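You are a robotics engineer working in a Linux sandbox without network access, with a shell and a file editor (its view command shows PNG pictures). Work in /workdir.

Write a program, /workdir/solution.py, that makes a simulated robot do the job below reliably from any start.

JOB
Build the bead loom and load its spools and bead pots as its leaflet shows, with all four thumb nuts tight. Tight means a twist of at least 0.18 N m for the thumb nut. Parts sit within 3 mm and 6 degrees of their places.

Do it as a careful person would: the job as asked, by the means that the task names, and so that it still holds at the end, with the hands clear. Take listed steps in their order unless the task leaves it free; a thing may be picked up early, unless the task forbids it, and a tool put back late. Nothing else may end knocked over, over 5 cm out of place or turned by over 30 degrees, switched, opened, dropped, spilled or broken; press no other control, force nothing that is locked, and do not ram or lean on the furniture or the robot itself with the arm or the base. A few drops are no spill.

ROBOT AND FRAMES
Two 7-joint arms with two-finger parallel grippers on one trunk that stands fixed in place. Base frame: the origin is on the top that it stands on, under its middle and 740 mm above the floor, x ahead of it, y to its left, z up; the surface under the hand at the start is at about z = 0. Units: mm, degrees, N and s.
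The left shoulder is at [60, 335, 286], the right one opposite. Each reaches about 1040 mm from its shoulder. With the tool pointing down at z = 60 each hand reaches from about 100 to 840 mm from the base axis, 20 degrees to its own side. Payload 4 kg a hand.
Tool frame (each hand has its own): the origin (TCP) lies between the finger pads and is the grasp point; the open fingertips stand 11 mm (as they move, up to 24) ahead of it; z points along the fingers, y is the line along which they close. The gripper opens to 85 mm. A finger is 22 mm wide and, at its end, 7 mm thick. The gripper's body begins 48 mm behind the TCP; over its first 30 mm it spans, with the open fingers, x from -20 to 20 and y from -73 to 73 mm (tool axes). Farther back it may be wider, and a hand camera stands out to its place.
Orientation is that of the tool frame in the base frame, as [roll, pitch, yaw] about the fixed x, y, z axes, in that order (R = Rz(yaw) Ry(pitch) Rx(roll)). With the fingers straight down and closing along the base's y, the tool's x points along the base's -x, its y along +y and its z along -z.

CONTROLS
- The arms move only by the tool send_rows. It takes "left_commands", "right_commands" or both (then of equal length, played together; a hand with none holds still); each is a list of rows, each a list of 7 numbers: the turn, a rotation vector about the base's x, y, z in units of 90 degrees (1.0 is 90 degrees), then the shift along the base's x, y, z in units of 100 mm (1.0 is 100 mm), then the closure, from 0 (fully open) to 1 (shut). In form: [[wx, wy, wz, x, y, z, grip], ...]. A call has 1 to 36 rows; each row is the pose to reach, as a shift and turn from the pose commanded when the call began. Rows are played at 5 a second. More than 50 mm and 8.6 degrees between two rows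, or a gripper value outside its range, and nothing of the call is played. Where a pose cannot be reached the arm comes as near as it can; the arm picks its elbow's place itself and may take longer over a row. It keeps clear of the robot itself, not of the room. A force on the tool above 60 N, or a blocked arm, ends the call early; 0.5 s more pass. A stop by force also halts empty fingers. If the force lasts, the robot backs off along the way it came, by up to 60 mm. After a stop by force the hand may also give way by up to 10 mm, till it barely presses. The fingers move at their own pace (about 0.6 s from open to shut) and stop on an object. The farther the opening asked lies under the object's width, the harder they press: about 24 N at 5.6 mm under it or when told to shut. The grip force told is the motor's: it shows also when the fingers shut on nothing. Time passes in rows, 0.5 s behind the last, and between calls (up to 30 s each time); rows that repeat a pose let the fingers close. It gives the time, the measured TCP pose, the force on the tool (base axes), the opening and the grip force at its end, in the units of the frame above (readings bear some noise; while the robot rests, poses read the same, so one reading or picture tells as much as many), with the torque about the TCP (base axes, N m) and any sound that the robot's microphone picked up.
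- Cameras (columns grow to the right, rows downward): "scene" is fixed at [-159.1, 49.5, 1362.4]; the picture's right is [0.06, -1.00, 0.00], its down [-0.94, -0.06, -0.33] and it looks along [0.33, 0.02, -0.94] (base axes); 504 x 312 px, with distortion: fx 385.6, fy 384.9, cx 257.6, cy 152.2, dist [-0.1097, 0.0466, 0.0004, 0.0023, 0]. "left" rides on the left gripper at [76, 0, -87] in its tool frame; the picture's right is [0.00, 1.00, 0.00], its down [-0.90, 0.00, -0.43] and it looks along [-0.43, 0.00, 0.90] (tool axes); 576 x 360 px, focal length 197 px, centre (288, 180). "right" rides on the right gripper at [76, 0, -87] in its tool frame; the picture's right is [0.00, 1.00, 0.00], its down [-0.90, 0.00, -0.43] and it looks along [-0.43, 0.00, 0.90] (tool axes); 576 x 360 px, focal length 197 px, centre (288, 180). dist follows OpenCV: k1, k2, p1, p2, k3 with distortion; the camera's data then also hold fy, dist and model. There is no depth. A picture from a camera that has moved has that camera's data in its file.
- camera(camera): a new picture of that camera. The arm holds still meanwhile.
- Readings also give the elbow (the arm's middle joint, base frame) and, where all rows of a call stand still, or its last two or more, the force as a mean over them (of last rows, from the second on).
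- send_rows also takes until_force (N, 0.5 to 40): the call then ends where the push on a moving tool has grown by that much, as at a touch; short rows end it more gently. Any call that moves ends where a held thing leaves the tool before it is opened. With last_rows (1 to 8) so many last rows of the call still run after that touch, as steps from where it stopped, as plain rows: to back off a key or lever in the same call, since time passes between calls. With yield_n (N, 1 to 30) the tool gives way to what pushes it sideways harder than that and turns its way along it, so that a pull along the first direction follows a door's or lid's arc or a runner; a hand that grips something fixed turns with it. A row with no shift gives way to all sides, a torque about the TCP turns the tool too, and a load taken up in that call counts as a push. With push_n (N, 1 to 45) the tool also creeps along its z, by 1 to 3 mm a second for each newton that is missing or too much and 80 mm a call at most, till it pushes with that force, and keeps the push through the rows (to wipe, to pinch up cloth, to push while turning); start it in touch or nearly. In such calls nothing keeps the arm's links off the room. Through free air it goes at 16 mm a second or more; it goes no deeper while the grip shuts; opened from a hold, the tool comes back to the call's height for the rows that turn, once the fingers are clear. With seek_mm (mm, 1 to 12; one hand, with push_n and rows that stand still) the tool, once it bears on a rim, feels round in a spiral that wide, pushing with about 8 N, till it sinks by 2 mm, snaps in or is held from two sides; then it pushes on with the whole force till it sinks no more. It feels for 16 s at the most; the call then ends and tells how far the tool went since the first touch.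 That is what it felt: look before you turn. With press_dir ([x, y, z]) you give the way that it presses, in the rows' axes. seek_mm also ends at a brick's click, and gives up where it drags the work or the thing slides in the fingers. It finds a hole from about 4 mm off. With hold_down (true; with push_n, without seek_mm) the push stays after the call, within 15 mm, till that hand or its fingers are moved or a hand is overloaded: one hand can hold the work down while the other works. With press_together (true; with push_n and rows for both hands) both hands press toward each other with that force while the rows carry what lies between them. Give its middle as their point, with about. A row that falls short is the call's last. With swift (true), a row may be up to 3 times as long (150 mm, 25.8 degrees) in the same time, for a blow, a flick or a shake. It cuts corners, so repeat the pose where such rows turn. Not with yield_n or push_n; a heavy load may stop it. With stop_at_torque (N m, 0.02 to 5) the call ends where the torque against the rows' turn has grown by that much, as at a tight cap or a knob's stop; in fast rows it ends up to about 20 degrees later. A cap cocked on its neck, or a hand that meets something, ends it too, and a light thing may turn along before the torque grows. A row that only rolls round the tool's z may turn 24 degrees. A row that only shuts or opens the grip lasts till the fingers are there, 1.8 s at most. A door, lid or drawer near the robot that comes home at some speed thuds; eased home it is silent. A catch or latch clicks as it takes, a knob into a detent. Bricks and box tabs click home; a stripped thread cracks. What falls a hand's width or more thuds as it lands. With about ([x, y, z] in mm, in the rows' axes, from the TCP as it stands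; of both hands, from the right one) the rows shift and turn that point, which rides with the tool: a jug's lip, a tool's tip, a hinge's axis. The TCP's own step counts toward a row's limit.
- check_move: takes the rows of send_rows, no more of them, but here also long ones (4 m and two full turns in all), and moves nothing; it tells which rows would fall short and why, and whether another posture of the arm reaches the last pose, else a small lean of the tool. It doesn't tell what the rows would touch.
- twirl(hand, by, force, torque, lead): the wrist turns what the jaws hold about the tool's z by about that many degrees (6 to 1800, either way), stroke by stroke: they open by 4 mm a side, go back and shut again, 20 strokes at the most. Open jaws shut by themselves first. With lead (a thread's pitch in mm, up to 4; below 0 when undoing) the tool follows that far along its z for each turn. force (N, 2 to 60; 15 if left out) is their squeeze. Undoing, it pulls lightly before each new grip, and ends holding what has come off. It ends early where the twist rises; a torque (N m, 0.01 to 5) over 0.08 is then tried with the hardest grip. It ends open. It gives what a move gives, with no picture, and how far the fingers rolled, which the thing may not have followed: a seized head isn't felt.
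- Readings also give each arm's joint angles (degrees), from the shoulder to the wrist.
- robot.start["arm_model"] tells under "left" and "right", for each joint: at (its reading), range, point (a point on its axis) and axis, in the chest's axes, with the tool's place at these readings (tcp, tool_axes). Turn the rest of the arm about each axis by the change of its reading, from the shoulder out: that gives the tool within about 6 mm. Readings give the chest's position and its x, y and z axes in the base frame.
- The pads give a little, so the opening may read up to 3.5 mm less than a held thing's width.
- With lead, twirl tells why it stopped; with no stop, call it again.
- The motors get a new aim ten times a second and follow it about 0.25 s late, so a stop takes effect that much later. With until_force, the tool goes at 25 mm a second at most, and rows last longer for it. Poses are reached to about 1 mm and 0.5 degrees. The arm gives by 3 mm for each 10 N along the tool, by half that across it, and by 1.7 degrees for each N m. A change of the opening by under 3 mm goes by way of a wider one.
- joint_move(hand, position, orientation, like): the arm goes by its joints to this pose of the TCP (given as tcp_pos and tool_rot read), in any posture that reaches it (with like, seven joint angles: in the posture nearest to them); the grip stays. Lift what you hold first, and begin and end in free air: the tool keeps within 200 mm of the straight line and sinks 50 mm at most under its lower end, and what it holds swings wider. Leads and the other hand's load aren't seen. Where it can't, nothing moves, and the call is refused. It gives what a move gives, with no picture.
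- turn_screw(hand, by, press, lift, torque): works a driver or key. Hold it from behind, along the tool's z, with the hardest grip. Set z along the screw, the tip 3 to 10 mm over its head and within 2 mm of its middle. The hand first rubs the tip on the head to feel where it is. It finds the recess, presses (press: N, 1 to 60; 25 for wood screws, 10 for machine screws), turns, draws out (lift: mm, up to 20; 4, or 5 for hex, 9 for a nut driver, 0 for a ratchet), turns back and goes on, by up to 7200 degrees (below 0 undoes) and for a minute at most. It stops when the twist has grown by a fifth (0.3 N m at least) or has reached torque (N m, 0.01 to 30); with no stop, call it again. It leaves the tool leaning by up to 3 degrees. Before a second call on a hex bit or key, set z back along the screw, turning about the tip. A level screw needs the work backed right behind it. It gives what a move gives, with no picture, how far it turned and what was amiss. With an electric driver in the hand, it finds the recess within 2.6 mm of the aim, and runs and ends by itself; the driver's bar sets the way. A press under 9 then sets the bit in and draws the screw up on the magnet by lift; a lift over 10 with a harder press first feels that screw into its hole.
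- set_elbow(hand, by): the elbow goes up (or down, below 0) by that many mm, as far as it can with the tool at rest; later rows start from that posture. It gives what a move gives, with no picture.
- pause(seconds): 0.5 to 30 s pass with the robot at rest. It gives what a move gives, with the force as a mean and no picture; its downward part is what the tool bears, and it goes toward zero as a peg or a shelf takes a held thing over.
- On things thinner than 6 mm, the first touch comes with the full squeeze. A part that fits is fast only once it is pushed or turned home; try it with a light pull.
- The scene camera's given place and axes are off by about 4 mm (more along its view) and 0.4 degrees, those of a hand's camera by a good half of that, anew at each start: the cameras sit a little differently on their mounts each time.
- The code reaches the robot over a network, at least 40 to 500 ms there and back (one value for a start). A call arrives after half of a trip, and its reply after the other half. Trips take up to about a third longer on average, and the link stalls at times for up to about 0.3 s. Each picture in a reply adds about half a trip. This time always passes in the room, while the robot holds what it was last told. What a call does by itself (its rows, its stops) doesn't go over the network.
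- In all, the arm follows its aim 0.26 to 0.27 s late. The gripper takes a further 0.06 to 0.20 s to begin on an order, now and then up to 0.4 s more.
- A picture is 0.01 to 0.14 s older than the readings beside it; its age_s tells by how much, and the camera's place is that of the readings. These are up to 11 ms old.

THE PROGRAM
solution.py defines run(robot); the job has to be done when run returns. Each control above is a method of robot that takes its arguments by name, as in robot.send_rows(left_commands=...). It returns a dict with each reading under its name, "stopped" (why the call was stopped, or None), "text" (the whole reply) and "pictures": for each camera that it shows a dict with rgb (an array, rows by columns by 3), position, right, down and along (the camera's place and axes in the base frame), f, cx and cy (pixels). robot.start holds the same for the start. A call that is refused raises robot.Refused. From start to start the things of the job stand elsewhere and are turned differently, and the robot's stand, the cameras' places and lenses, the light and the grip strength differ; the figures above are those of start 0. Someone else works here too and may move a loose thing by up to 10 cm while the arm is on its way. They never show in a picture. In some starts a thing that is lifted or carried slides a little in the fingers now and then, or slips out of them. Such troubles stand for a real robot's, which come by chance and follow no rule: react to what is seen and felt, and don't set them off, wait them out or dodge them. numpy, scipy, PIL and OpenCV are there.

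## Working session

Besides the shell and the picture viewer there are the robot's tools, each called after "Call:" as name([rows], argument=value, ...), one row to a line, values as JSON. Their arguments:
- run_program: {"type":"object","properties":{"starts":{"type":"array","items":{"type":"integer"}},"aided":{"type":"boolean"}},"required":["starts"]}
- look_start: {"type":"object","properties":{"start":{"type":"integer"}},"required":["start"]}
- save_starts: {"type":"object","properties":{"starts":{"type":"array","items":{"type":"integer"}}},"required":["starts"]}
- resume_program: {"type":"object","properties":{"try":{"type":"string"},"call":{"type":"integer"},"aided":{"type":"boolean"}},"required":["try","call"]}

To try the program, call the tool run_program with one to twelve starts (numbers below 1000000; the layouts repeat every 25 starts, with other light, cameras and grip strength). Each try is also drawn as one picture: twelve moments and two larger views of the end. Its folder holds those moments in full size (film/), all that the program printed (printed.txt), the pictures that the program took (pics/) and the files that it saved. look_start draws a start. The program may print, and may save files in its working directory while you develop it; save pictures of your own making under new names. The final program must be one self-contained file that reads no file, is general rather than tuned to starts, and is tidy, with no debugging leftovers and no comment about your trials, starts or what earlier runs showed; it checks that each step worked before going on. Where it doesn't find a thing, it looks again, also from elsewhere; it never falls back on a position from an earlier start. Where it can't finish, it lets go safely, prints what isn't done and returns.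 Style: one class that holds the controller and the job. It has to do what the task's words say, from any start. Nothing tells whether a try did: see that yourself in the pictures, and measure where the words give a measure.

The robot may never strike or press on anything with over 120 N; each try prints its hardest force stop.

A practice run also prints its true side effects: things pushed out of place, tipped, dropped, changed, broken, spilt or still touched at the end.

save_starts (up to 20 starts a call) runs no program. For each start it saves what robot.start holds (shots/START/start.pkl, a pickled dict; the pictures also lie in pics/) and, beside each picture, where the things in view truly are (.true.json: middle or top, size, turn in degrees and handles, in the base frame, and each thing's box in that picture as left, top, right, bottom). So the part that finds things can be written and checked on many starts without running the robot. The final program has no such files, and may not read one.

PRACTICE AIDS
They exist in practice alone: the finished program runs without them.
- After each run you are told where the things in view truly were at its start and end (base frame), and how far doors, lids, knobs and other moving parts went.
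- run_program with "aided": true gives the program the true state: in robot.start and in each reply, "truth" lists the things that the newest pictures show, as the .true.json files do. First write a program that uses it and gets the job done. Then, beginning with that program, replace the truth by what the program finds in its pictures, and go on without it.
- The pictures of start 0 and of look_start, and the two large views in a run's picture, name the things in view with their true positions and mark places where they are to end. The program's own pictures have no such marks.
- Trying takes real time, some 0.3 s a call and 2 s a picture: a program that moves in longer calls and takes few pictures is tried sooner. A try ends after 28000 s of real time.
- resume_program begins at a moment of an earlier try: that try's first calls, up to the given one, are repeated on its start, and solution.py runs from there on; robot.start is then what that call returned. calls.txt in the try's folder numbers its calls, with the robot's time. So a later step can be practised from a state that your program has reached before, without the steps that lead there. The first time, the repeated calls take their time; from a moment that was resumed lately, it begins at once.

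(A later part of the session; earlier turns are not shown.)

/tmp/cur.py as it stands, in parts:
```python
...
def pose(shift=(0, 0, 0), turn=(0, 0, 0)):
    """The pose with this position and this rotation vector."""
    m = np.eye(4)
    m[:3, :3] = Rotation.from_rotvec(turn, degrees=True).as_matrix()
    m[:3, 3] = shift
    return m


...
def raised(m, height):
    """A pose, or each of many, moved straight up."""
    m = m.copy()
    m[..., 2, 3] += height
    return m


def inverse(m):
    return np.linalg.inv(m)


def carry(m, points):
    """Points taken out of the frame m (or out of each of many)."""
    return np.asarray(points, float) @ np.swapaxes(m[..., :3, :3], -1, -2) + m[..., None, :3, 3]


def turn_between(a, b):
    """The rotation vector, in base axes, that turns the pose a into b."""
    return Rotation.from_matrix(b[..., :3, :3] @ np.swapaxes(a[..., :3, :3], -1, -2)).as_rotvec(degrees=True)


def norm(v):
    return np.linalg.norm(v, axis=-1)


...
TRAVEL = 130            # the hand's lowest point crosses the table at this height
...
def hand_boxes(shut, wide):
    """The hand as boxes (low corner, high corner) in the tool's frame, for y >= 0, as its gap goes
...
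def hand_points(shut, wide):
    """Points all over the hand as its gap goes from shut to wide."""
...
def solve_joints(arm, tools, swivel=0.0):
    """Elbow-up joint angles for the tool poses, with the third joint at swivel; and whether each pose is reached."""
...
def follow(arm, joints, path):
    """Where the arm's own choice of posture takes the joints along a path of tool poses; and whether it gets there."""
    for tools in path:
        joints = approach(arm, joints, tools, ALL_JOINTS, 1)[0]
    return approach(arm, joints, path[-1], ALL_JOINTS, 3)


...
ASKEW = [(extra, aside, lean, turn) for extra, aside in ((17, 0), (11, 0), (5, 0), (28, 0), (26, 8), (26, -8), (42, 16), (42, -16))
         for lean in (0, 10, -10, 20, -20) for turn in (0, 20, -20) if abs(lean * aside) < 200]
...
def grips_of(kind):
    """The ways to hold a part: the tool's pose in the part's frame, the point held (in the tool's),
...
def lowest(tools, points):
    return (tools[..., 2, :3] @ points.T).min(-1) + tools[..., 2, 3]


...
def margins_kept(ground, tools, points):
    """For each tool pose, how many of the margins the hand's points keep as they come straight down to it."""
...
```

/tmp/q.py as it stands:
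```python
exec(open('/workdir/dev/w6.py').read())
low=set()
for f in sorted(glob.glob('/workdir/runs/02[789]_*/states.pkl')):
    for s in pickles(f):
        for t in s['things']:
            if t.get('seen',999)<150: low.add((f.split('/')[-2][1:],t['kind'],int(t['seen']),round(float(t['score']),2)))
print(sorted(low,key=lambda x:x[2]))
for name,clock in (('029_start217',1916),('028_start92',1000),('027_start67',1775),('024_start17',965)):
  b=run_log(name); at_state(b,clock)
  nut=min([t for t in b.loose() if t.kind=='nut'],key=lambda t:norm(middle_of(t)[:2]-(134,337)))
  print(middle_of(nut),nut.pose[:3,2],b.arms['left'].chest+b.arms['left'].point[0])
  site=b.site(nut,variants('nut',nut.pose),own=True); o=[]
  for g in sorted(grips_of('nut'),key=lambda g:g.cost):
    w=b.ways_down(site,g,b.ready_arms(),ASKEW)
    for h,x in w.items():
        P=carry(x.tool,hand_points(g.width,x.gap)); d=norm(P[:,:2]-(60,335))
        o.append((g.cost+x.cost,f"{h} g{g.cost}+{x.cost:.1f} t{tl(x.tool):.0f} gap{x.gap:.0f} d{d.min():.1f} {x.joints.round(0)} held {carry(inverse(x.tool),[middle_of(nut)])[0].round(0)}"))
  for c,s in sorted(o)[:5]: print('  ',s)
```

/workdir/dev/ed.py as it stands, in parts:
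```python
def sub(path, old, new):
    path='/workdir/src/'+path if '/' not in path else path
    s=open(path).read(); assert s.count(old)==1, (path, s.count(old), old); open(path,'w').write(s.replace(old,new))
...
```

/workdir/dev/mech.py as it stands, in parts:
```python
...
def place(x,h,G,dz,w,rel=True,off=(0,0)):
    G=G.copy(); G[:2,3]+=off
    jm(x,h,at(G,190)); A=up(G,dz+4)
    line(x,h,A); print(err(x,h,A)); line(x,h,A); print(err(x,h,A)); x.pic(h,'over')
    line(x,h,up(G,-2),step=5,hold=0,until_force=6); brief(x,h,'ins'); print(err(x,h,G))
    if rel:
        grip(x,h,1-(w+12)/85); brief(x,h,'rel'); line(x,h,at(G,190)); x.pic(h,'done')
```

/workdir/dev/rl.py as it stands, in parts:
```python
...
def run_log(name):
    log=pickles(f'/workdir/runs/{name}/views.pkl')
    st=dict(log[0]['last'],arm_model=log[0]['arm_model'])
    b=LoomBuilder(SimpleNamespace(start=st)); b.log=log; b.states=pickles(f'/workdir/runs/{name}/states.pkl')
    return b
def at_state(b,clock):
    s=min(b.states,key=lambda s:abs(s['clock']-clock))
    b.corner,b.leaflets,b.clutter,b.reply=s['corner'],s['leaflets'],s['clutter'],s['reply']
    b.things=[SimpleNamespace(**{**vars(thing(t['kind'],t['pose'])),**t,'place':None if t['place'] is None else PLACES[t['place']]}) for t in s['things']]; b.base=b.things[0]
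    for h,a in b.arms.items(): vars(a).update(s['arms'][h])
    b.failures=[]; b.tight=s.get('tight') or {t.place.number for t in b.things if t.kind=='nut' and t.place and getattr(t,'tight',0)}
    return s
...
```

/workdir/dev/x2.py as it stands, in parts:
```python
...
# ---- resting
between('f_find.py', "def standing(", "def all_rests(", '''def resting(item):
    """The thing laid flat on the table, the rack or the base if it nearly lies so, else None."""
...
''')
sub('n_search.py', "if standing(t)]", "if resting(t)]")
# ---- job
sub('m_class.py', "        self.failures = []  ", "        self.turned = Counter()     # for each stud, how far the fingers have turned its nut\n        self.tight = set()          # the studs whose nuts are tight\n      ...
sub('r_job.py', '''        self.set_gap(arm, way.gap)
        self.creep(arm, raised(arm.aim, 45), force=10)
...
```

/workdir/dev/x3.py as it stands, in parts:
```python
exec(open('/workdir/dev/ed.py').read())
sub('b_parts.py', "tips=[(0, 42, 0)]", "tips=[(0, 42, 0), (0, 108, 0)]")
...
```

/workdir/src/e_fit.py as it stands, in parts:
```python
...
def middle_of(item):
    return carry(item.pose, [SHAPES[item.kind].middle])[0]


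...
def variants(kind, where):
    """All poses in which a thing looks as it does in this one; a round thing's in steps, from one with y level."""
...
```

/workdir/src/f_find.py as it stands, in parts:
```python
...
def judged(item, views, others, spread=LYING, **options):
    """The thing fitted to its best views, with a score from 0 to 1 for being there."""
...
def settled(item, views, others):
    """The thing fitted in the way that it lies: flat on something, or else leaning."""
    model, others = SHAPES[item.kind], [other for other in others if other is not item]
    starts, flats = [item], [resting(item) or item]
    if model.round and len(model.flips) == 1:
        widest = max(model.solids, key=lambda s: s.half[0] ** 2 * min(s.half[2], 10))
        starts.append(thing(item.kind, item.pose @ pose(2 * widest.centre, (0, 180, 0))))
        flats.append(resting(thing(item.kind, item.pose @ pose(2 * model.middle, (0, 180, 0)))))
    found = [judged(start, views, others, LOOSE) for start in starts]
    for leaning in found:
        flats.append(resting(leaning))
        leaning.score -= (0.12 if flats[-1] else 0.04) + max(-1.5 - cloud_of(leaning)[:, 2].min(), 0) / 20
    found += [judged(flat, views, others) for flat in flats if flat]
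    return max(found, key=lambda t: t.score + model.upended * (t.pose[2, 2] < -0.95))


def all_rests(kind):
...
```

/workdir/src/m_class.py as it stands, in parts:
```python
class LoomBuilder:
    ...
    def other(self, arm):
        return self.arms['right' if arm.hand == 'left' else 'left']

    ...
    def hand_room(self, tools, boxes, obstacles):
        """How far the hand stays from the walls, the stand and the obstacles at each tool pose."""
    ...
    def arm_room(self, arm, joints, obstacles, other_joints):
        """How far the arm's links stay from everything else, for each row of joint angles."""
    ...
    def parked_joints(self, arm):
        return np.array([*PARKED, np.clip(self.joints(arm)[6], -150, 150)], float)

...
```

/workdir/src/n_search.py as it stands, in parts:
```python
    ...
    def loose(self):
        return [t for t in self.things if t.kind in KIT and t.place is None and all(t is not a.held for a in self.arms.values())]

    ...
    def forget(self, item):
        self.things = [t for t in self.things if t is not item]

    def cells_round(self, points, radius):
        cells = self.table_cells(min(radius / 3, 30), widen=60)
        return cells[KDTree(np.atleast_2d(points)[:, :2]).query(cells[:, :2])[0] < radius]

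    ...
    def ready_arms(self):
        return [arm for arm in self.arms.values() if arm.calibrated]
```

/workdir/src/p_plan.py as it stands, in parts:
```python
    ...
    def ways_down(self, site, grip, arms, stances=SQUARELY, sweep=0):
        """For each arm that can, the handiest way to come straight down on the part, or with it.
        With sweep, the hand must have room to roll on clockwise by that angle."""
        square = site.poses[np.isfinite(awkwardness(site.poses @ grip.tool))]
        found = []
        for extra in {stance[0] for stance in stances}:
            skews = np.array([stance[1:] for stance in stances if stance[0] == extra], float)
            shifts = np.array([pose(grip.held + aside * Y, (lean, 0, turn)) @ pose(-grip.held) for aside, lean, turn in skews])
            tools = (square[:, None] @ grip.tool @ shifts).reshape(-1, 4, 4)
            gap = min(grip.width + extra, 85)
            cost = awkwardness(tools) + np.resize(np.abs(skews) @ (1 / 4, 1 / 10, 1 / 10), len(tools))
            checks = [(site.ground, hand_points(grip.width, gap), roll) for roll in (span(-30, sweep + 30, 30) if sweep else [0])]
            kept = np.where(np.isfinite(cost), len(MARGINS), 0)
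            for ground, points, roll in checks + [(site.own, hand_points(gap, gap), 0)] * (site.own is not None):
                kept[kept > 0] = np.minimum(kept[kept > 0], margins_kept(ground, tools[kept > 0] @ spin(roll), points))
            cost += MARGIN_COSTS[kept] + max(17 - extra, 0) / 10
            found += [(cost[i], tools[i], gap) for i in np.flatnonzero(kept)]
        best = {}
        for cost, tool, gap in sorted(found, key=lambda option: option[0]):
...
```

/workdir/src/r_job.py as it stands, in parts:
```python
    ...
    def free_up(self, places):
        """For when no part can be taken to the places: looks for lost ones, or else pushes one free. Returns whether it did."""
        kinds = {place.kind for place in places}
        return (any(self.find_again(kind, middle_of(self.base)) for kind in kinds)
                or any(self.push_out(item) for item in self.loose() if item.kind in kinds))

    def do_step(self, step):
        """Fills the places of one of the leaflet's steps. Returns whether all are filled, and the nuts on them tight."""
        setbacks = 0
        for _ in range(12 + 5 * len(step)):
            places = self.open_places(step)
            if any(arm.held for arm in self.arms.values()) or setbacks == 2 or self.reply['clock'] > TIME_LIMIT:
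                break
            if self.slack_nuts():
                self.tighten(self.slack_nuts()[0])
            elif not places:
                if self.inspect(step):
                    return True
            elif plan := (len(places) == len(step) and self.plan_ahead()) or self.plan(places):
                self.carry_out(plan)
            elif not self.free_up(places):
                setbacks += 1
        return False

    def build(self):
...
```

```bash
cd /workdir; cat src/m_class.py src/g_grip.py
```

```text
class LoomBuilder:
    """The controller and the job."""

    def __init__(self, robot):
        self.robot = robot
        self.reply = robot.start
        self.arms = {hand: self.describe_arm(hand) for hand in ('left', 'right')}
        self.stand = stand_balls(self.arms.values())
        self.corner = None          # the green mat's far left corner
        self.base = None            # the loom's base
        self.things = []            # all that has been found: the base, the rack and the parts
        self.leaflets = []
        self.clutter = np.zeros((0, 4))
        self.views = []             # the pictures of the first look round
        self.turned = Counter()     # for each stud, how far the fingers have turned its nut
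        self.tight = set()          # the studs whose nuts are tight
        self.failures = []          # the arms and tool poses with which something went wrong
        self.checked = False        # whether every step has been seen to be done

    # ------------------------------------------------------------ readings and plain moves

    def describe_arm(self, hand):
        model = self.robot.start['arm_model'][hand]
        arm = SimpleNamespace(hand=hand, chest=np.array(self.reply['chest position'], float), mount=MOUNT,
                              calibrated=False, tint=np.array([4.75, -0.03, 0.18]), parked=False, closure=0.0, held=None,
                              refusals=[],
                              **{key: np.array(model[key], float)
                                 for key in ('at', 'range', 'point', 'axis', 'tcp', 'tool_axes')})
        arm.axis /= norm(arm.axis)[:, None]
        arm.clockwise = np.sign(arm.axis[6] @ arm.tool_axes[2])
        arm.aim = self.tool(arm)
        return arm

    def other(self, arm):
        return self.arms['right' if arm.hand == 'left' else 'left']

    def tool(self, arm):
        m = pose(self.reply[arm.hand + '_tcp_pos'])
        m[:3, :3] = Rotation.from_euler('xyz', self.reply[arm.hand + '_tool_rot'], degrees=True).as_matrix()
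        return m

    def joints(self, arm):
        return np.array(self.reply[arm.hand + '_joint angles'], float)

    def gap(self, arm):
        return float(np.clip(self.reply[arm.hand + '_finger_gap'], 0, 85))

    def rows_to(self, arm, target, step):
        turn, shift = turn_between(arm.aim, target), target[:3, 3] - arm.aim[:3, 3]
        count = int(np.clip(np.ceil(max(norm(shift) / step, norm(turn) / 5)), 1, 34))
        return {arm.hand + '_commands': [[*map(float, min(i / count, 1) * np.r_[turn / 90, shift / 100]), arm.closure]
                                         for i in range(1, count + 2)]}

    def can_slide(self, arm, target):
        return 'fall short' not in self.robot.check_move(**self.rows_to(arm, target, 25))['text']

    def arrived(self, arm, target):
        """Whether the last move ended at its target; if not, the next one starts from where the tool is."""
        reached = not self.reply['stopped'] and norm(self.tool(arm)[:3, 3] - target[:3, 3]) < 5
        arm.aim = target if reached else self.tool(arm)
        return reached

    def slide(self, arm, target, step=25.0, **guard):
        """Moves the tool on a straight line. Returns whether it got there."""
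        self.reply = self.robot.send_rows(**self.rows_to(arm, target, step), **guard)
        return self.arrived(arm, target)

    def creep(self, arm, target, force=5):
        """Slides slowly, and stops at a touch."""
        return self.slide(arm, target, step=5, until_force=force)

    def settle(self, arm, target, tolerance=0.6):
        """Takes out what the joints' friction has left between the tool and its target."""
        for _ in range(3):
            miss = target[:3, 3] - self.tool(arm)[:3, 3]
            if norm(miss * (1, 1, 0.7)) < tolerance:
                break
            if not self.creep(arm, pose(0.7 * miss) @ arm.aim):
                break
        arm.aim = pose(target[:3, 3] - arm.aim[:3, 3]) @ arm.aim

    def rise(self, arm):
        """Lifts the hand, and what it holds, straight up to where it can travel."""
        for _ in range(2):
            height = TRAVEL - lowest(self.tool(arm), corners(self.carried_boxes(arm)))
            if height < 10 or self.slide(arm, raised(arm.aim, height)):
                break

    def set_gap(self, arm, gap):
        arm.closure = float(np.clip(1 - gap / 85, 0, 1))
        self.reply = self.robot.send_rows(**{arm.hand + '_commands': [[0.0] * 6 + [arm.closure]] * 2})
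        if self.reply['stopped']:
            arm.aim = self.tool(arm)

    # ------------------------------------------------------------ keeping clear

    def obstacles(self, but=None):
        """Balls for all that stands on the table, and for the leaflets."""
        return np.vstack([balls(cloud_of(t), 0.3) for t in self.things if t is not but]
                         + [balls(cloud_of(t), 3) for t in self.leaflets] + [self.clutter])

    def wall_room(self, points):
        return (self.corner + WALLS - points[..., :2]).min(-1)

    def hand_room(self, tools, boxes, obstacles):
        """How far the hand stays from the walls, the stand and the obstacles at each tool pose."""
        outline = carry(tools, corners(boxes))
        room = self.wall_room(outline).min(1) - 3
        low, high = outline.min(1), outline.max(1)
        obstacles = np.vstack([obstacles, self.stand + (0, 0, 0, 4)])
        reach = obstacles[:, 3:] + 15
        obstacles = obstacles[((obstacles[:, :3] > low.min(0) - reach) & (obstacles[:, :3] < high.max(0) + reach)).all(1)]
        reach = obstacles[:, 3:] + 15
        for i in np.flatnonzero(room > 0):
            near = obstacles[((obstacles[:, :3] > low[i] - reach) & (obstacles[:, :3] < high[i] + reach)).all(1)]
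            local = (near[:, :3] - tools[i, :3, 3]) @ tools[i, :3, :3]
            room[i] = (box_distance(boxes, local) - near[:, 3]).min(initial=min(room[i], 15))
        return room

    def arm_room(self, arm, joints, obstacles, other_joints):
        """How far the arm's links stay from everything else, for each row of joint angles."""
        links = arm_balls(arm, joints)
        room = (self.wall_room(links) - links[..., 3]).min(1)
        room = np.minimum(room, (links[..., 2] - links[..., 3]).min(1) - 15)
        other = self.other(arm)
        own, others = (norm(self.stand[:, :2] - (a.chest + a.point[0])[:2]) < 1 for a in (arm, other))
        other_hand = carry(forward(other, other_joints)[0][0], grid((-30, 50), [0], (-110, -50)).tolist() + [(0, 0, 0)])
        robot = np.vstack([self.stand[~own & ~others], arm_balls(other, other_joints)[0], balls(other_hand, 65)])
        for group, which, tight in ((robot, links, 0), (self.stand[own], links[:, 12:], 0), (self.stand[others], links, 11)):
            gaps = (norm(which[:, :, None, :3] - group[:, :3]) - which[:, :, None, 3] - group[:, 3]).min((1, 2)) - 15
            room = np.minimum(room, gaps - np.clip(0.85 * gaps, 0, tight))
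        low = links[..., 2] - links[..., 3] < obstacles[:, 2].max() + 20
        if low.any():
            gaps = np.full(low.shape, np.inf)
            gaps[low] = KDTree(obstacles[:, :3]).query(links[low][:, :3], distance_upper_bound=90)[0] - links[low][:, 3]
            room = np.minimum(room, gaps.min(1) - 3)
        return room

    def carried_boxes(self, arm):
        """The hand as it is now, with what it holds."""
        boxes = hand_boxes(self.gap(arm), self.gap(arm))
        if arm.held is None:
            return boxes
        cloud = carry(arm.held.grip, SHAPES[arm.held.kind].cloud)
        cloud[:, 1] = np.abs(cloud[:, 1])
        return np.vstack([boxes, [[(cloud[:, 0].min(), 0, cloud[:, 2].min()), cloud.max(0)]]])

    def way_is_clear(self, arm, a, b, obstacles):
        """Whether the arm can go straight from the joint angles a to b."""
        if any(np.abs([a, b] - refused).max() < 10 for refused in arm.refusals):
            return False
        joints = np.linspace(a, b, int(np.abs(b - a).max() / 4) + 3)
        tools = forward(arm, joints)[0]
        path = tools[:, :3, 3]
        line = np.linspace(path[0], path[-1], 30)
        if norm(path[:, None] - line).min(1).max() > 170 or path[:, 2].min() < line[:, 2].min() - 35:
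            return False
        boxes = self.carried_boxes(arm)
        room = np.minimum(self.hand_room(tools, boxes, obstacles),
                          self.arm_room(arm, joints, obstacles, self.joints(self.other(arm))))
        room = np.minimum(room, carry(tools, corners(boxes))[..., 2].min(1) - 90)
        progress = np.linspace(0, 1, len(room)) * np.abs(b - a).max()
        wanted = np.minimum(np.minimum(room[0] + progress / 4, room[-1] + progress[::-1] / 4), 12)
        return bool((room >= wanted - 1).all())

    def find_way(self, arm, goal):
        """Joint angles to pass on the way to the goal's, the goal's included; None if there is no way."""
        obstacles, start = self.obstacles(arm.held), self.joints(arm)
        if self.way_is_clear(arm, start, goal, obstacles):
            return [goal]
        ends = forward(arm, [start, goal])[0]
        stops = [approach(arm, [start, goal], raised(ends, height), BUT_SWIVEL, 10) for height in (70, 160)]
        off_wall = pose((0, -90, 70)) @ ends[:1]
        stops = [q for joints, reached in stops + [approach(arm, start, off_wall, ALL_JOINTS, 10)] for q in joints[reached]]
        if abs(start[2]) > 35:
            stops += [np.r_[solve_joints(arm, off_wall, swivel)[0][0, :6], start[6]] for swivel in (0, start[2] / 2)]
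        turn = (start[6] + goal[6]) / 2
        headings = [(heading, turn) for heading in span(*sorted((start[0], goal[0])), 50)]
        for heading, turn in {*headings, (start[0], start[6]), (goal[0], goal[6]), (0, turn), (45, turn), (-45, turn)}:
            stops += [np.array([heading, lean, 0, elbow, 0, wrist, turn]) for lean, elbow, wrist in HIGH_POSTURES]
        stops = np.array(stops)
        tools = forward(arm, stops)[0]
        roomy = np.minimum(self.hand_room(tools, self.carried_boxes(arm), obstacles),
                           self.arm_room(arm, stops, obstacles, self.joints(self.other(arm)))) > 3
        nodes = np.vstack([start, goal, stops[roomy]])
        cost = 50 + np.abs(nodes[:, None] - nodes).max(2)
        cost[0, 1] = cost[1, 0] = np.inf
        cost[np.abs(nodes[:, None, 0] - nodes[:, 0]) > 110] = np.inf
        tried = set()
        for _ in range(80):
            before = dijkstra(cost, indices=1, return_predecessors=True)[1]
            if before[0] < 0:
                break
            way = [0]
            while way[-1] != 1:
                way.append(before[way[-1]])
            for i, j in zip(way, way[1:]):
                if (i, j) not in tried and not self.way_is_clear(arm, nodes[i], nodes[j], obstacles):
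                    cost[i, j] = cost[j, i] = np.inf
                    break
                tried.add((i, j))
            else:
                return list(nodes[way[1:]])
        return None

    def swing(self, arm, joints, tool):
        """Moves the joints straight to the tool pose, in the posture nearest to these angles. Returns whether it got there."""
        try:
            self.reply = self.robot.joint_move(
                hand=arm.hand, position=tool[:3, 3].tolist(), like=joints.tolist(),
                orientation=Rotation.from_matrix(tool[:3, :3]).as_euler('xyz', degrees=True).tolist())
        except self.robot.Refused:
            arm.refusals.append(np.array([self.joints(arm), joints]))
            return False
        arm.parked = False
        return self.arrived(arm, tool)

    def travel(self, arm, joints, target=None):
        """Takes the arm through free air to these joint angles, and its tool to the target. Returns whether it got there."""
        for _ in range(2):
            way, refusals = self.find_way(arm, joints), len(arm.refusals)
            if way is None:
                break
            tools = list(forward(arm, way)[0])
            if target is not None:
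                tools[-1] = target
            if all(self.swing(arm, stop, tool) for stop, tool in zip(way, tools)):
                return True
            if len(arm.refusals) == refusals:
                break
        return False

    def parked_joints(self, arm):
        return np.array([*PARKED, np.clip(self.joints(arm)[6], -150, 150)], float)

    def park(self, arm):
        """Stands the arm up, out of the other's way."""
        if not arm.parked:
            arm.parked = self.travel(arm, self.parked_joints(arm))
        return arm.parked

    def go(self, arm, joints, target):
        return self.park(self.other(arm)) and self.travel(arm, joints, target)

    # ------------------------------------------------------------ looking

    def make_view(self, arm, picture):
        tool = self.tool(arm)
        axes = np.array([picture['right'], picture['down'], picture['along']]).T
        tool[:3, :3] = Rotation.from_matrix(axes @ MOUNT[:3, :3].T).as_matrix()
        view = SimpleNamespace(arm=arm, tool=tool, gap=self.gap(arm), rgb=sharpened(picture['rgb']))
        self.aim_view(view)
        return view

    def aim_view(self, view):
        """Sets the view's camera pose from what is known of its mount."""
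        view.camera = view.tool @ view.arm.mount
        screen = hand_screen(view.arm.mount, view.gap, 2 if view.arm.calibrated else 8)
        view.screen = screened(screen, view.camera, self.stand)

    def snap(self, arm):
        return self.make_view(arm, self.robot.camera(camera=arm.hand)['pictures'][arm.hand])

    def find_room(self):
        """Finds the mat, and with it the walls and the leaflets."""
        self.views = [self.make_view(arm, self.robot.start['pictures'][hand]) for hand, arm in self.arms.items()]
        self.corner = find_mat(self.views)
        for hand in ('left', 'right', 'left'):
            if self.corner is None:
                arm = self.arms[hand]
                self.slide(arm, raised(arm.aim, 60), until_force=8)
                self.views.append(self.snap(arm))
                self.corner = find_mat(self.views)
        if self.corner is not None:
            self.leaflets = [t for leaflet in LEAFLETS for t in self.leaflet_places(leaflet, [-20], (-60, 60))]
        return self.corner is not None

    def leaflet_places(self, leaflet, xs, ys):
        return [thing('leaflet', pose((*self.corner + shift, 0)) @ leaflet) for shift in grid(xs, ys)]

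    def table_cells(self, step, widen=0):
        """Points over the part of the table where the kit may lie."""
        x, y = self.corner
        cells = grid(span(x - 570, x + 90 + widen, step), span(y - 700 - 2 * widen, y + 15, step), [15])
        hidden = (norm(cells[:, None, :2] - self.stand[:, :2]) < self.stand[:, 3]).any(1)
        for leaflet in LEAFLETS:
            hidden |= (cells[:, 0] > x - 5) & (np.abs(cells[:, 1] - y - leaflet[1, 3]) < 220)
        return cells[~hidden]

    def look_over(self, cells, times, arms, known=(), most=14, height=195, apart=70):
        """Takes pictures until each cell has been seen from so many places that lie apart, the known views included.
        The lower the hand, the nearer they have to be."""
        low, high = cells.min(0) - 100, cells.max(0) + 100
        tools = np.array([pose((x, y, height), (0, 0, yaw)) @ pitch(tilt) @ DOWN
                          for x, y in grid(span(low[0], high[0], 85), span(low[1], high[1], 85))
                          for yaw in (0, 90, 180, 270) for tilt in (0, -25)])
        obstacles = self.obstacles()
        tools = tools[self.hand_room(tools, hand_boxes(85, 85), obstacles) > 12]
        screen = hand_screen(MOUNT, 85, 6)
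        blockers = np.vstack([self.stand[::2], obstacles[obstacles[:, 2] > 45][::25] + (0, 0, 0, 12)])

        def worth(camera):
            _, _, clear = sighted(SimpleNamespace(camera=camera, screen=screen), cells)
            rays, to_blockers = cells - camera[:3, 3], blockers[:, :3] - camera[:3, 3]
            length = norm(rays)
            ahead = rays / length[:, None] @ to_blockers.T
            blocked = (ahead < length[:, None] - 20) & (norm(to_blockers) ** 2 - ahead ** 2 < blockers[:, 3] ** 2)
            return (clear & ~blocked.any(1)) * np.clip((110 + 2 * height - length) / 130, 0, 1)

        options = []
        for arm in arms:
            joints, reached = solve_joints(arm, tools)
            reached &= np.abs(joints[:, 0]) < 110
            reached[reached] = self.arm_room(arm, joints[reached], obstacles, self.parked_joints(self.other(arm))) > 12
            options += [(arm, q, tool, worth(tool @ MOUNT)) for q, tool in zip(joints[reached], tools[reached])]
        views = list(known)
        for _ in range(most):
            lacking = np.maximum(times - sum(worth(v.camera) for v in views), np.zeros(len(cells)))
            options = [o for o in options if all(norm((o[2] @ MOUNT - v.camera)[:3, 3]) > apart for v in views)]
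            gains = np.array([np.minimum(gain, lacking) @ lacking / times for _, _, _, gain in options])
            if gains.max(initial=0) < 0.004 * len(cells):
                break
            effort = [500 + np.abs(q - self.joints(arm)).max() + 300 * arm.parked for arm, q, _, _ in options]
            arm, q, tool, _ = options.pop(np.argmax(gains / effort))
            if self.go(arm, q, tool):
                if self.gap(arm) < 80 and arm.held is None:
                    self.set_gap(arm, 85)
                views.append(self.snap(arm))
        return views[len(known):]

# ---------------------------------------------------------------- grips

STEEPEST = 64                           # the most that the hand leans from straight down
MARGINS = (1.5, 3, 5, 8)                # room beside the hand
MARGIN_COSTS = np.array([np.inf, 5, 2, 0.5, 0])
RELIEF_REACH = 230
STAGING = 8                             # the cost of setting a part down and taking it anew
DROPS = (0, 3, 8)                       # how high over the table it may be let go

# How the open hand may stand to its grip: (wider than the part by, off its middle by, leaning by, turned by).
SQUARELY = [(extra, 0, 0, 0) for extra in (17, 11, 7)]
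ASKEW = [(extra, aside, lean, turn) for extra, aside in ((17, 0), (11, 0), (5, 0), (28, 0), (26, 8), (26, -8), (42, 16), (42, -16))
         for lean in (0, 10, -10, 20, -20) for turn in (0, 20, -20) if abs(lean * aside) < 200]


@cache
def grips_of(kind):
    """The ways to hold a part: the tool's pose in the part's frame, the point held (in the tool's),
    the part's width there, how unsure the hold is, and whether it is exact enough for seating the part."""
    model, found = SHAPES[kind], []
    sites = [(site, min(rank, 1), True) for rank, site in enumerate(model.grips)] + [(site, 3, False) for site in model.lifts]
    for (point, axis, width, depth), rank, exact in sites:
        angles = [0] if model.round and axis[2] else range(0, 360, 15)
        sides = [1] if model.round and not axis[2] else [1, -1]
        offsets = [(aside, deep, (aside != 0) + (deep < depth)) for aside in (0, -7, 7) for deep in {depth, min(depth, 4)}]
        for angle, side, (aside, deep, cost) in product(angles, sides, offsets + [(-9, 2, 6), (9, 2, 6)]):
            ahead = pose(turn=axis * angle)[:3, :3] @ (Y if axis[0] else X)
            tool, held = pose(point), np.array([aside, 0, fingertip(width) - deep])
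            tool[:3, :3] = np.c_[np.cross(side * axis, ahead), side * axis, ahead]
            tool = tool @ pose(-held)
            if box_distance(hand_boxes(width, width), carry(inverse(tool), model.cloud)).min() > -0.6:
                found.append(SimpleNamespace(tool=tool, held=held, width=width, cost=rank + cost, exact=exact))
    return found


def awkwardness(tools):
    """What it costs to come at a part with these tool poses: the hand's lean, and the slope along which it closes."""
    lean = np.degrees(np.arccos(np.clip(-tools[..., 2, 2], -1, 1)))
    slope = np.degrees(np.arcsin(np.clip(np.abs(tools[..., 2, 1]), 0, 1)))
    return np.where((lean < STEEPEST) & (slope < 50), (lean / 20) ** 2 + (slope / 9) ** 2, np.inf)


def lowest(tools, points):
    return (tools[..., 2, :3] @ points.T).min(-1) + tools[..., 2, 3]


@cache
def layings(kind):
    """The poses in which a part may be let go over the table, each with about what it costs to get it upright from there."""
    model, grips = SHAPES[kind], grips_of(kind)

    def handiness(where):
        tools = variants(kind, where)[:, None] @ np.array([grip.tool for grip in grips])
        floors = [lowest(tools[:, k], hand_points(grip.width, grip.width + 7)) for k, grip in enumerate(grips)]
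        return np.where(np.transpose(floors) > 2, awkwardness(tools), np.inf).min(0)

    releases = [(np.argmin([tilt_from(rest, where) for rest in model.rests]), raised(where, drop), 2 * drop)
                for where, drop in product(model.rests + model.tips, DROPS)]
    takes = np.array([handiness(rest) for rest in model.rests]) + [STAGING + grip.cost for grip in grips]
    moves = np.full((len(model.rests),) * 2, np.inf)
    for end, where, cost in releases:
        moves[end] = np.minimum(moves[end], cost + (takes + handiness(where)).min(1))
    left = np.minimum(dijkstra(moves, indices=0), 300)
    return [(where, cost + left[end]) for end, where, cost in releases]


def relief(middle, items, discs=(), walls=(np.inf, np.inf)):
    """How high the hand has to stay round a place, mm by mm, for each of the margins."""
    low = np.floor(middle[:2]) - RELIEF_REACH
    heights = np.zeros((2 * RELIEF_REACH,) * 2, np.float32)
    for x, y, z, radius in sorted(discs, key=lambda disc: disc[2] + disc[3]):
        cv2.circle(heights, (int(y - low[1]), int(x - low[0])), int(round(radius)), float(z + radius), -1)
    for item in items:
        cloud = cloud_of(item)[:, :2] - low
        (i0, j0), (i1, j1) = np.clip([cloud.min(0) - 1, cloud.max(0) + 2], 0, len(heights)).astype(int)
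        if i0 < i1 and j0 < j1:
            eye = np.array([*middle[:2], 1e7])
            spots = grid(low[0] + np.arange(i0, i1) + 0.5, low[1] + np.arange(j0, j1) + 0.5, [0])
            tops = eye[2] * (1 - depth_of(item, eye, spots - eye).min(0))
            heights[i0:i1, j0:j1] = np.maximum(heights[i0:i1, j0:j1], tops.reshape(i1 - i0, j1 - j0))
    i, j = np.clip(walls - low, 0, len(heights)).astype(int)
    heights[i:] = heights[:, j:] = 1e4
    brushes = [(np.hypot(*np.mgrid[-8:9, -8:9]) <= margin).astype(np.uint8) for margin in MARGINS]
    return SimpleNamespace(low=low, maps=np.stack([cv2.dilate(heights, brush) + 2 for brush in brushes], -1))


def side_rooms(ground, item, shifts, above=4):
    """How far a part on the table stays from all that is higher than above, if it is moved by each of the shifts;
    below 0 where it lies under something."""
    free = ground.maps[..., 0] < above + 2
    room = ndimage.distance_transform_edt(free) - ndimage.distance_transform_edt(~free)
    i, j = np.clip(cloud_of(item)[::3, :2] + shifts[:, None, :2] - ground.low, 0, len(room) - 1).astype(int).T
    return room[i, j].min(0)


@cache
def pushers():
    """Poses of the shut hand in which its fingertips hover just over the origin."""
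    found = []
    for lean, way, roll in grid((0, 15, 30, 45, 58), range(0, 360, 30), range(0, 360, 45)):
        if lean or not way:
            tool = spin(way) @ pitch(lean) @ spin(roll) @ DOWN
            points = carry(tool, hand_points(0, 0))
            tips = points[points[:, 2] < points[:, 2].min() + 8]
            found.append(pose((*-(tips.min(0) + tips.max(0))[:2] / 2, 2.6 - tips[:, 2].min())) @ tool)
    return np.array(found)


def margins_kept(ground, tools, points):
    """For each tool pose, how many of the margins the hand's points keep as they come straight down to it."""
    kept = np.full(len(tools), len(MARGINS))
    for some in (points[::23], points[::5], points):
        for batch in np.array_split(np.flatnonzero(kept), len(some) * np.count_nonzero(kept) // 400000 + 1):
            x, y, z = np.moveaxis(carry(tools[batch], some), -1, 0)
            i, j = (np.clip(v - start, 0, len(ground.maps) - 1).astype(int) for v, start in zip((x, y), ground.low))
            kept[batch] = (z[..., None] > ground.maps[i, j]).all(1).sum(1)
    return kept
```

```bash
cd /workdir; cp -r src /tmp/src_029; python3 - <<'E'
exec(open('/workdir/dev/ed.py').read())
sub('f_find.py',"""    found += [judged(flat, views, others) for flat in flats if flat]
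    return max(""","""    found += [judged(flat, views, others) for flat in flats if flat]
    for candidate in found:
        candidate.score *= min(candidate.seen / 100, 1)
    return max(""")
sub('f_find.py','''    """The thing fitted in the way that it lies: flat on something, or else leaning."""''','''    """The thing fitted in the way that it lies: flat on something, or else leaning. It scores less if little of it shows."""''')
sub('r_job.py',"""            elif not self.free_up(places):
                setbacks += 1
""","""            elif not self.free_up(places):
                setbacks += 1
                self.doubt({place.kind for place in places})
""")
sub('n_search.py',"""    def cells_round(self""","""    def doubt(self, kinds):
        \"\"\"Forgets the loose parts of these kinds, in case they were mistaken, so that they are looked for anew.\"\"\"
        for item in self.loose():
            if item.kind in kinds:
                self.forget(item)

    def cells_round(self""")
E
cat dev/w6.py dev/load.py | head -80; grep -n "COLUMN" src/*.py; sed -n '/def stand_balls/,/^def /p' src/c_arm.py; time python3 /tmp/q.py
```

```text
exec(open('/workdir/dev/rl.py').read())
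tl=lambda T: np.degrees(np.arccos(min(1,-T[2,2])))
def play(b,step,n=6):
    o=[]
    for _ in range(n):
        places=b.open_places(step)
        if not places: return True,o
        t1=time.process_time(); p=b.plan(places); t1=time.process_time()-t1
        if p is None: o.append(f'NONE {t1:.0f}s'); return False,o
        k=p.item.kind; up=SHAPES[k].rests[0]; a=min(tilt_from(up,p.item.pose@f) for f in SHAPES[k].flips)
        p.item.pose=p.put.tool@inverse(p.grip.tool); p.item.moves+=1
        c=min(tilt_from(up,p.item.pose@f) for f in SHAPES[k].flips)
        o.append(f"{k} {a:.0f}>{'seat' if p.target.place else round(c)} {p.take.arm.hand[0]} c{p.cost:.0f}=g{p.grip.cost}+{p.take.cost:.0f}+{p.put.cost:.0f} t{tl(p.take.tool):.0f}/{tl(p.put.tool):.0f} {t1:.0f}s")
        if p.target.place: p.item.place=p.target.place
        else:
            rest,v=min(product(SHAPES[k].rests,variants(k,p.item.pose)),key=lambda rv:tilt_from(*rv)); turn=v[:3,:3]@rest[:3,:3].T
            p.item.pose=pose(middle_of(p.item)*(1,1,0),(0,0,np.degrees(np.arctan2(turn[1,0]-turn[0,1],turn[0,0]+turn[1,1]))))@rest
        p.take.arm.parked=False; b.other(p.take.arm).parked=True; b.reply=dict(b.reply); b.reply[p.take.arm.hand+'_joint angles']=p.put.joints
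    return not b.open_places(step),o
if False:
  for name,clock,step in (('022_start4',460,0),('022_start7',1450,4),('022_start7',1766,5)):
    b=run_log(name); at_state(b,clock); print(name,*play(b,STEPS[step]),flush=True)
import pickle,glob,time,json,sys
sys.path.insert(0,'/workdir/dev')
from sheet import sheet
exec(''.join(open(f).read() for f in sorted(glob.glob('/workdir/src/[a-y]_*.py'))))
np.set_printoptions(precision=2,suppress=True,linewidth=170)
KIND={'loom base':'base','loom cheek':'cheek','warp roller':'roller','comb bar':'comb','spool pin':'pin','blue thread spool':'blue spool','yellow thread spool':'yellow spool','red bead pot':'red pot','white bead pot':'white pot','teal bead pot':'teal pot','thumb nut':'nut','peg strip':'rack'}
def load(s):
    d=pickle.load(open(f'/workdir/data/{s}.pkl','rb'))
    b=LoomBuilder(SimpleNamespace(start=d['start'])); b.find_room(); b.start_views=b.views; b.views=[]
    for l in d['log']:
        b.reply=l['last']; v=b.make_view(b.arms[l['hand']],l['pic']); v.raw=l['pic']['rgb']; b.views.append(v)
    b.truth=[t for t in d['things'] if t['name'] in KIND]
    return b
def true_pose(t):
    k=KIND[t['name']]; m=pose(t['centre'],(0,0,t['yaw']))
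    if k=='roller': return m@pose(turn=(90,0,0))
    m[2,3]=max(t['foot_top_z'][0],0); return m
def show(im,g=0.75): return (255*(np.clip(im,0,255)/255.)**g).astype('u1')[...,::-1].copy()
def crop(item,v,size=240,others=(),reach=1.5,pad=10,dots=True,g=0.75):
    px,_=project(v.camera,carry(item.pose,SHAPES[item.kind].cloud)); c=(px.max(0)+px.min(0))/2; s=size/((px.max(0)-px.min(0)).max()+pad)
    A=np.array([[s,0,size/2-s*c[0]],[0,s,size/2-s*c[1]]]); rgb=v.rgb if hasattr(v,'rgb') else np.exp(v.light+getattr(v,'balance',0))-10
    im=show(cv2.warpAffine(rgb.astype('f4'),A,(size,size),flags=cv2.INTER_CUBIC),g)
    m=match_edges(item,v,others,reach)
    if m and dots:
        for u,w,o in zip(project(v.camera,m.points)[0],m.strength,m.offset): cv2.circle(im,tuple(np.round(A@[*u,1]).astype(int)),1,(0,255,0) if w>0.3 and abs(o)<0.6 else (0,0,255),-1)
    return im
def mount_err(arm):
    e=inverse(MOUNT)@arm.mount; return np.r_[e[:3,3],turn_between(np.eye(4),e)]
def pose_err(a,b):
    return np.r_[middle_of(a)-middle_of(b),turn_between(b.pose,a.pose)]
def ready(s):
    b=load(s); F=pickle.load(open(f'/workdir/data/found{s}.pkl','rb'))
    for h,a in b.arms.items():
        a.mount=F['mounts'][h]; a.calibrated=True
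        a.tint=mat_tint([v for v in b.views+b.start_views if v.arm is a],b.corner,a.tint)
    for v in b.views: b.aim_view(v)
    b.things=F['things']; b.odd=F['odd']; b.base=b.things[0]
    for t in b.things: t.moves=0; t.place=None; t.misses=0
    return b
src/c_arm.py:6:COLUMN = 47             # the radius of an arm's column
src/c_arm.py:143:        found += [balls(grid([x], [y], range(0, 160, 20)), COLUMN), balls(grid([x], [y], range(180, 310, 25)), COLUMN + 5)]
src/p_plan.py:69:        return max(COLUMN + 12 - norm(carry(tool, points)[:, :2] - axis).min(), 0) if norm(tool[:2, 3] - axis) < 250 else 0
def stand_balls(arms):
    """Balls that cover the arms' columns and the mast between them."""
    found = [balls(grid([0], [0], range(0, 1000, 25)), 20), balls(grid([0], [0], (10, 40)), 52),
             balls(grid(range(-90, 31, 20), (-12, 12), (85, 110)), 28)]
    for arm in arms:
        x, y, _ = arm.chest + arm.point[0]
        found += [balls(grid([x], [y], range(0, 160, 20)), COLUMN), balls(grid([x], [y], range(180, 310, 25)), COLUMN + 5)]
    return np.vstack(found)


[('29_start207', 'pin', 38, 0.52)]
[134.47 336.8   11.86] [-0.83 -0.09  0.54] [ 60.  330.1 157.5]
   left g2+14.8 t49 gap68 d61.1 [   3.   30.   30.  130.   -7.   72. -155.] held [ -7. -16.  24.]
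   left g2+19.0 t49 gap68 d58.3 [   3.   30.   30.  131.   -7.   72. -155.] held [-10. -16.  22.]
   left g1+20.5 t49 gap68 d57.9 [   3.   30.   30.  131.   -7.   72. -155.] held [-10. -16.  22.]
   left g7+14.8 t49 gap68 d60.5 [   3.   30.   30.  130.   -7.   73. -155.] held [ -9. -16.  25.]
   right g1+21.2 t38 gap68 d54.3 [ 70.  42.   0.  85. -49.  38. -65.] held [ 1. 14. 23.]
[134.12 337.2   11.86] [-0.84 -0.06  0.54] [ 59.9 330.  157.7]
   right g2+17.0 t19 gap52 d52.5 [ 74.  61.   0.  35. -19.  86. -73.] held [-2.  8. 24.]
   right g2+19.7 t38 gap68 d55.6 [ 70.  42.   0.  86. -50.  36. -66.] held [-1. 15. 24.]
   left g7+15.4 t51 gap52 d57.6 [  -5.   32.   30.  130.  -10.   74. -148.] held [-9. -8. 25.]
   right g1+21.5 t38 gap68 d53.0 [ 70.  42.   0.  86. -50.  36. -66.] held [ 1. 14. 23.]
   right g2+21.4 t38 gap68 d53.2 [ 70.  42.   0.  86. -50.  36. -66.] held [ 1. 14. 23.]
[135.89 336.87  11.86] [-0.84 -0.07  0.54] [ 59.9 330.  157.3]
   left g2+15.8 t51 gap52 d56.7 [  -5.   32.   30.  130.  -10.   74. -148.] held [-10.  -8.  22.]
   right g1+19.0 t19 gap52 d51.4 [ 75.  61.   0.  34. -19.  87. -73.] held [ 0.  8. 23.]
   left g6+14.7 t51 gap52 d57.0 [  -5.   32.   30.  130.  -10.   74. -148.] held [-12.  -8.  24.]
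   left g7+14.5 t51 gap52 d59.0 [  -5.   32.   30.  129.  -10.   74. -148.] held [-9. -8. 25.]
   right g1+20.6 t38 gap68 d55.0 [ 70.  42.   0.  85. -50.  37. -65.] held [ 1. 14. 23.]
[134.44 337.22  11.86] [-0.84 -0.06  0.54] [ 60.  330.1 157.4]
   right g2+16.8 t19 gap52 d52.8 [ 74.  61.   0.  35. -19.  86. -73.] held [-2.  8. 24.]
   right g2+19.6 t38 gap68 d55.8 [ 70.  42.   0.  86. -50.  36. -66.] held [-1. 15. 24.]
   left g7+15.8 t51 gap52 d58.0 [  -4.   32.   30.  130.  -10.   74. -148.] held [-9. -8. 25.]
   left g2+22.6 t51 gap52 d55.8 [  -4.   32.   30.  130.  -10.   74. -148.] held [-10.  -8.  22.]
   right g1+24.4 t38 gap68 d53.2 [ 70.  42.   0.  86. -50.  36. -66.] held [ 1. 14. 23.]
real	0m26.368s
user	0m26.205s
sys	0m0.255s
```

```bash
cd /workdir; cat > /tmp/q2.py <<'E'
exec(open('/workdir/dev/w6.py').read())
b=run_log('028_start92'); at_state(b,1000)
nut=min([t for t in b.loose() if t.kind=='nut'],key=lambda t:norm(middle_of(t)[:2]-(134,337)))
site=b.site(nut,variants('nut',nut.pose),own=True); o=[]
for g in grips_of('nut'):
    for h,x in b.ways_down(site,g,b.ready_arms(),ASKEW).items(): o.append((g.cost+x.cost,g,x))
c,g,x=min(o,key=lambda a:a[0]); rel=x.tool; n0=middle_of(nut)
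for name,clock in (('028_start92',1000),('029_start217',1916)):
    b=run_log(name); at_state(b,clock)
    nut=min([t for t in b.loose() if t.kind=='nut'],key=lambda t:norm(middle_of(t)[:2]-(134,337)))
    site=b.site(nut,variants('nut',nut.pose),own=True)
    tool=pose(middle_of(nut)-n0)@rel
    P=carry(tool,hand_points(g.width,x.gap)); ij=(P[:,:2]-site.ground.low).astype(int)
    m=site.ground.maps[ij[:,0],ij[:,1]]
    print(name,'margins',[(int((P[:,2]<=m[:,k]).sum())) for k in range(4)], 'own',margins_kept(site.own,tool[None],hand_points(x.gap,x.gap)))
    for k in (0,1):
        bad=P[:,2]<=m[:,k]; print(k,P[bad][:6].round(1).tolist(),m[bad,k][:6])
    print('dcol',norm(P[:,:2]-(60,330)).min(), [ (t.kind,middle_of(t).round(0).tolist()) for t in b.things if norm(middle_of(t)-n0)<160], b.clutter[norm(b.clutter[:,:2]-n0[:2])<80][:8].round(0).tolist())
E
python3 /tmp/q2.py
```

```text
028_start92 margins [0, 10, 30, 49] own [3]
0 [] []
1 [[148.4, 311.3, 11.7], [149.4, 311.1, 14.6], [149.3, 308.1, 14.4], [149.3, 305.1, 14.2], [149.1, 331.7, 14.0], [149.0, 327.9, 13.8]] [16. 16. 16. 16. 16. 16.]
dcol 52.36223500408985 [('rack', [167.0, 205.0, 10.0]), ('nut', [134.0, 337.0, 12.0]), ('cheek', [261.0, 324.0, 44.0])] []
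029_start217 margins [0, 17, 29, 51] own [2]
0 [] []
1 [[148.8, 310.9, 11.7], [149.7, 310.7, 14.6], [149.7, 307.7, 14.4], [149.6, 304.7, 14.2], [149.4, 331.3, 14.0], [148.2, 331.5, 10.5]] [16. 16. 16. 16. 16. 16.]
dcol 52.703719051765816 [('rack', [167.0, 205.0, 10.0]), ('cheek', [261.0, 324.0, 44.0]), ('nut', [134.0, 337.0, 12.0])] []
```

```bash
cd /workdir; python3 - <<'E'
exec(open('/workdir/dev/ed.py').read())
sub('g_grip.py',"for lean in (0, 10, -10, 20, -20) for turn in (0, 20, -20) if","for lean in (0, 10, -10, 20, -20) for turn in (0, 10, -10, 20, -20) if")
sub('p_plan.py',"""np.resize(np.abs(skews) @ (1 / 4, 1 / 10, 1 / 10), len(tools))""","""np.resize(skews[:, 0] ** 2 / 28 + np.abs(skews[:, 1:]).sum(1) / 10, len(tools))""")
E
sed -i "s/^print(sorted(low.*//; s/^for f in sorted(glob.*/for f in []:/" /tmp/q.py; time python3 /tmp/q.py
```

```text
[134.47 336.8   11.86] [-0.83 -0.09  0.54] [ 60.  330.1 157.5]
   left g2+20.0 t49 gap68 d61.1 [   3.   30.   30.  130.   -7.   72. -155.] held [ -7. -16.  24.]
   left g2+24.1 t49 gap68 d58.3 [   3.   30.   30.  131.   -7.   72. -155.] held [-10. -16.  22.]
   left g1+25.6 t49 gap68 d57.9 [   3.   30.   30.  131.   -7.   72. -155.] held [-10. -16.  22.]
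   left g7+20.0 t49 gap68 d60.5 [   3.   30.   30.  130.   -7.   73. -155.] held [ -9. -16.  25.]
   right g1+26.4 t38 gap68 d54.3 [ 70.  42.   0.  85. -49.  38. -65.] held [ 1. 14. 23.]
[134.12 337.2   11.86] [-0.84 -0.06  0.54] [ 59.9 330.  157.7]
   right g2+17.3 t19 gap52 d52.5 [ 74.  61.   0.  35. -19.  86. -73.] held [-2.  8. 24.]
   left g7+15.6 t51 gap52 d57.6 [  -5.   32.   30.  130.  -10.   74. -148.] held [-9. -8. 25.]
   left g2+22.5 t48 gap68 d56.8 [-18.  27.   0. 130.   0.  71.  -1.] held [ 9. 17. 23.]
   left g2+23.6 t51 gap52 d55.4 [  -5.   32.   30.  130.  -10.   73. -148.] held [-10.  -8.  22.]
   left g7+19.3 t38 gap52 d55.5 [ -8.  18.  30. 137.  -9.  66.  36.] held [ 9.  8. 25.]
[135.89 336.87  11.86] [-0.84 -0.07  0.54] [ 59.9 330.  157.3]
   left g2+16.1 t51 gap52 d56.7 [  -5.   32.   30.  130.  -10.   74. -148.] held [-10.  -8.  22.]
   right g1+19.2 t19 gap52 d51.4 [ 75.  61.   0.  34. -19.  87. -73.] held [ 0.  8. 23.]
   left g6+15.0 t51 gap52 d57.0 [  -5.   32.   30.  130.  -10.   74. -148.] held [-12.  -8.  24.]
   left g7+14.8 t51 gap52 d59.0 [  -5.   32.   30.  129.  -10.   74. -148.] held [-9. -8. 25.]
   left g7+15.6 t38 gap52 d56.9 [ -8.  18.  30. 137.  -9.  66.  35.] held [10.  8. 25.]
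[134.44 337.22  11.86] [-0.84 -0.06  0.54] [ 60.  330.1 157.4]
   right g2+17.0 t19 gap52 d52.8 [ 74.  61.   0.  35. -19.  86. -73.] held [-2.  8. 24.]
   left g7+15.6 t50 gap52 d57.0 [   1.   31.   30.  130.   -9.   73. -158.] held [-8. -8. 22.]
   left g2+22.8 t48 gap68 d57.3 [-18.  27.   0. 130.   0.  71.  -1.] held [ 9. 17. 23.]
   left g2+22.9 t51 gap52 d55.8 [  -4.   32.   30.  130.  -10.   74. -148.] held [-10.  -8.  22.]
   left g6+20.2 t51 gap52 d56.0 [  -5.   32.   30.  130.  -10.   74. -148.] held [-12.  -8.  24.]
real	0m39.324s
user	0m39.224s
sys	0m0.206s
```

```bash
cd /workdir; cat > /tmp/q2.py <<'E'
exec(open('/workdir/dev/w6.py').read())
b=run_log('028_start92'); at_state(b,1000)
nut=min([t for t in b.loose() if t.kind=='nut'],key=lambda t:norm(middle_of(t)[:2]-(134,337)))
site=b.site(nut,variants('nut',nut.pose),own=True); o=[]
for g in grips_of('nut'):
    for h,x in b.ways_down(site,g,b.ready_arms(),ASKEW).items(): o.append((g.cost+x.cost,g,x))
c,g,x=min(o,key=lambda a:a[0]); rel=x.tool; n0=middle_of(nut)
V=variants('nut',nut.pose); k=np.argmin([norm(turn_between(v@g.tool,rel)) for v in V]); print('skew',turn_between(V[k]@g.tool,rel), g.held, g.tool.round(2))
off=inverse(V[k])@rel; v0=V[k]
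for name,clock in (('028_start92',1000),('029_start217',1916)):
    b=run_log(name); at_state(b,clock)
    nut=min([t for t in b.loose() if t.kind=='nut'],key=lambda t:norm(middle_of(t)[:2]-(134,337)))
    site=b.site(nut,variants('nut',nut.pose),own=True)
    V=variants('nut',nut.pose); k=np.argmin([norm(turn_between(v,v0)) for v in V]); print(len(V),'var turn',turn_between(V[k],v0))
    tool=V[k]@off
    P=carry(tool,hand_points(g.width,x.gap)); ij=(P[:,:2]-site.ground.low).astype(int)
    m=site.ground.maps[ij[:,0],ij[:,1]]
    print(name,'margins',[(int((P[:,2]<=m[:,k]).sum())) for k in range(4)], 'own',margins_kept(site.own,tool[None],hand_points(x.gap,x.gap)))
    for k in (0,):
        bad=P[:,2]<=m[:,k]; print(k,P[bad][:6].round(1).tolist(),m[bad,k][:6])
    print('dcol',norm(P[:,:2]-(60,330)).min())
    arm=b.arms['right']; tops=raised(tool,TRAVEL-lowest(tool,hand_points(g.width,g.width)))
    print(b.hand_room(tops[None],hand_boxes(g.width,85),b.stand[:0]),b.hand_room(tops[None],hand_boxes(g.width,52),b.stand[:0]))
    for sw in (0,-30,30):
        hi,r=solve_joints(arm,tops[None],sw); lo,r2=follow(arm,hi,np.linspace(tops[None],tool[None],6)[1:]); print(sw,r,r2,[b.arm_room(arm,q,site.obstacles,b.parked_joints(b.other(arm))) for q in (hi,lo)])
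E
python3 /tmp/q2.py
```

```text
skew [ 3.05  0.57 -5.06] [-7.    0.   21.05] [[ -0.26   0.     0.97 -22.15]
 [  0.     1.     0.     0.  ]
 [ -0.97   0.    -0.26  11.69]
 [  0.     0.     0.     1.  ]]
24 var turn [0. 0. 0.]
028_start92 margins [0, 10, 30, 49] own [3]
0 [] []
dcol 52.362235004089875
[-3.29] [-3.29]
0 [ True] [ True] [array([5.12]), array([7.19])]
-30 [ True] [ True] [array([5.12]), array([7.19])]
30 [ True] [ True] [array([5.12]), array([7.19])]
24 var turn [-0.    0.   -1.83]
029_start217 margins [3, 19, 31, 44] own [2]
0 [[150.5, 311.2, 14.6], [150.6, 308.2, 14.4], [150.6, 305.2, 14.2]] [16. 16. 16.]
dcol 52.893961025056285
[-2.84] [-2.84]
0 [ True] [ True] [array([5.43]), array([7.5])]
-30 [ True] [ True] [array([5.43]), array([7.5])]
30 [ True] [ True] [array([5.43]), array([7.5])]
```

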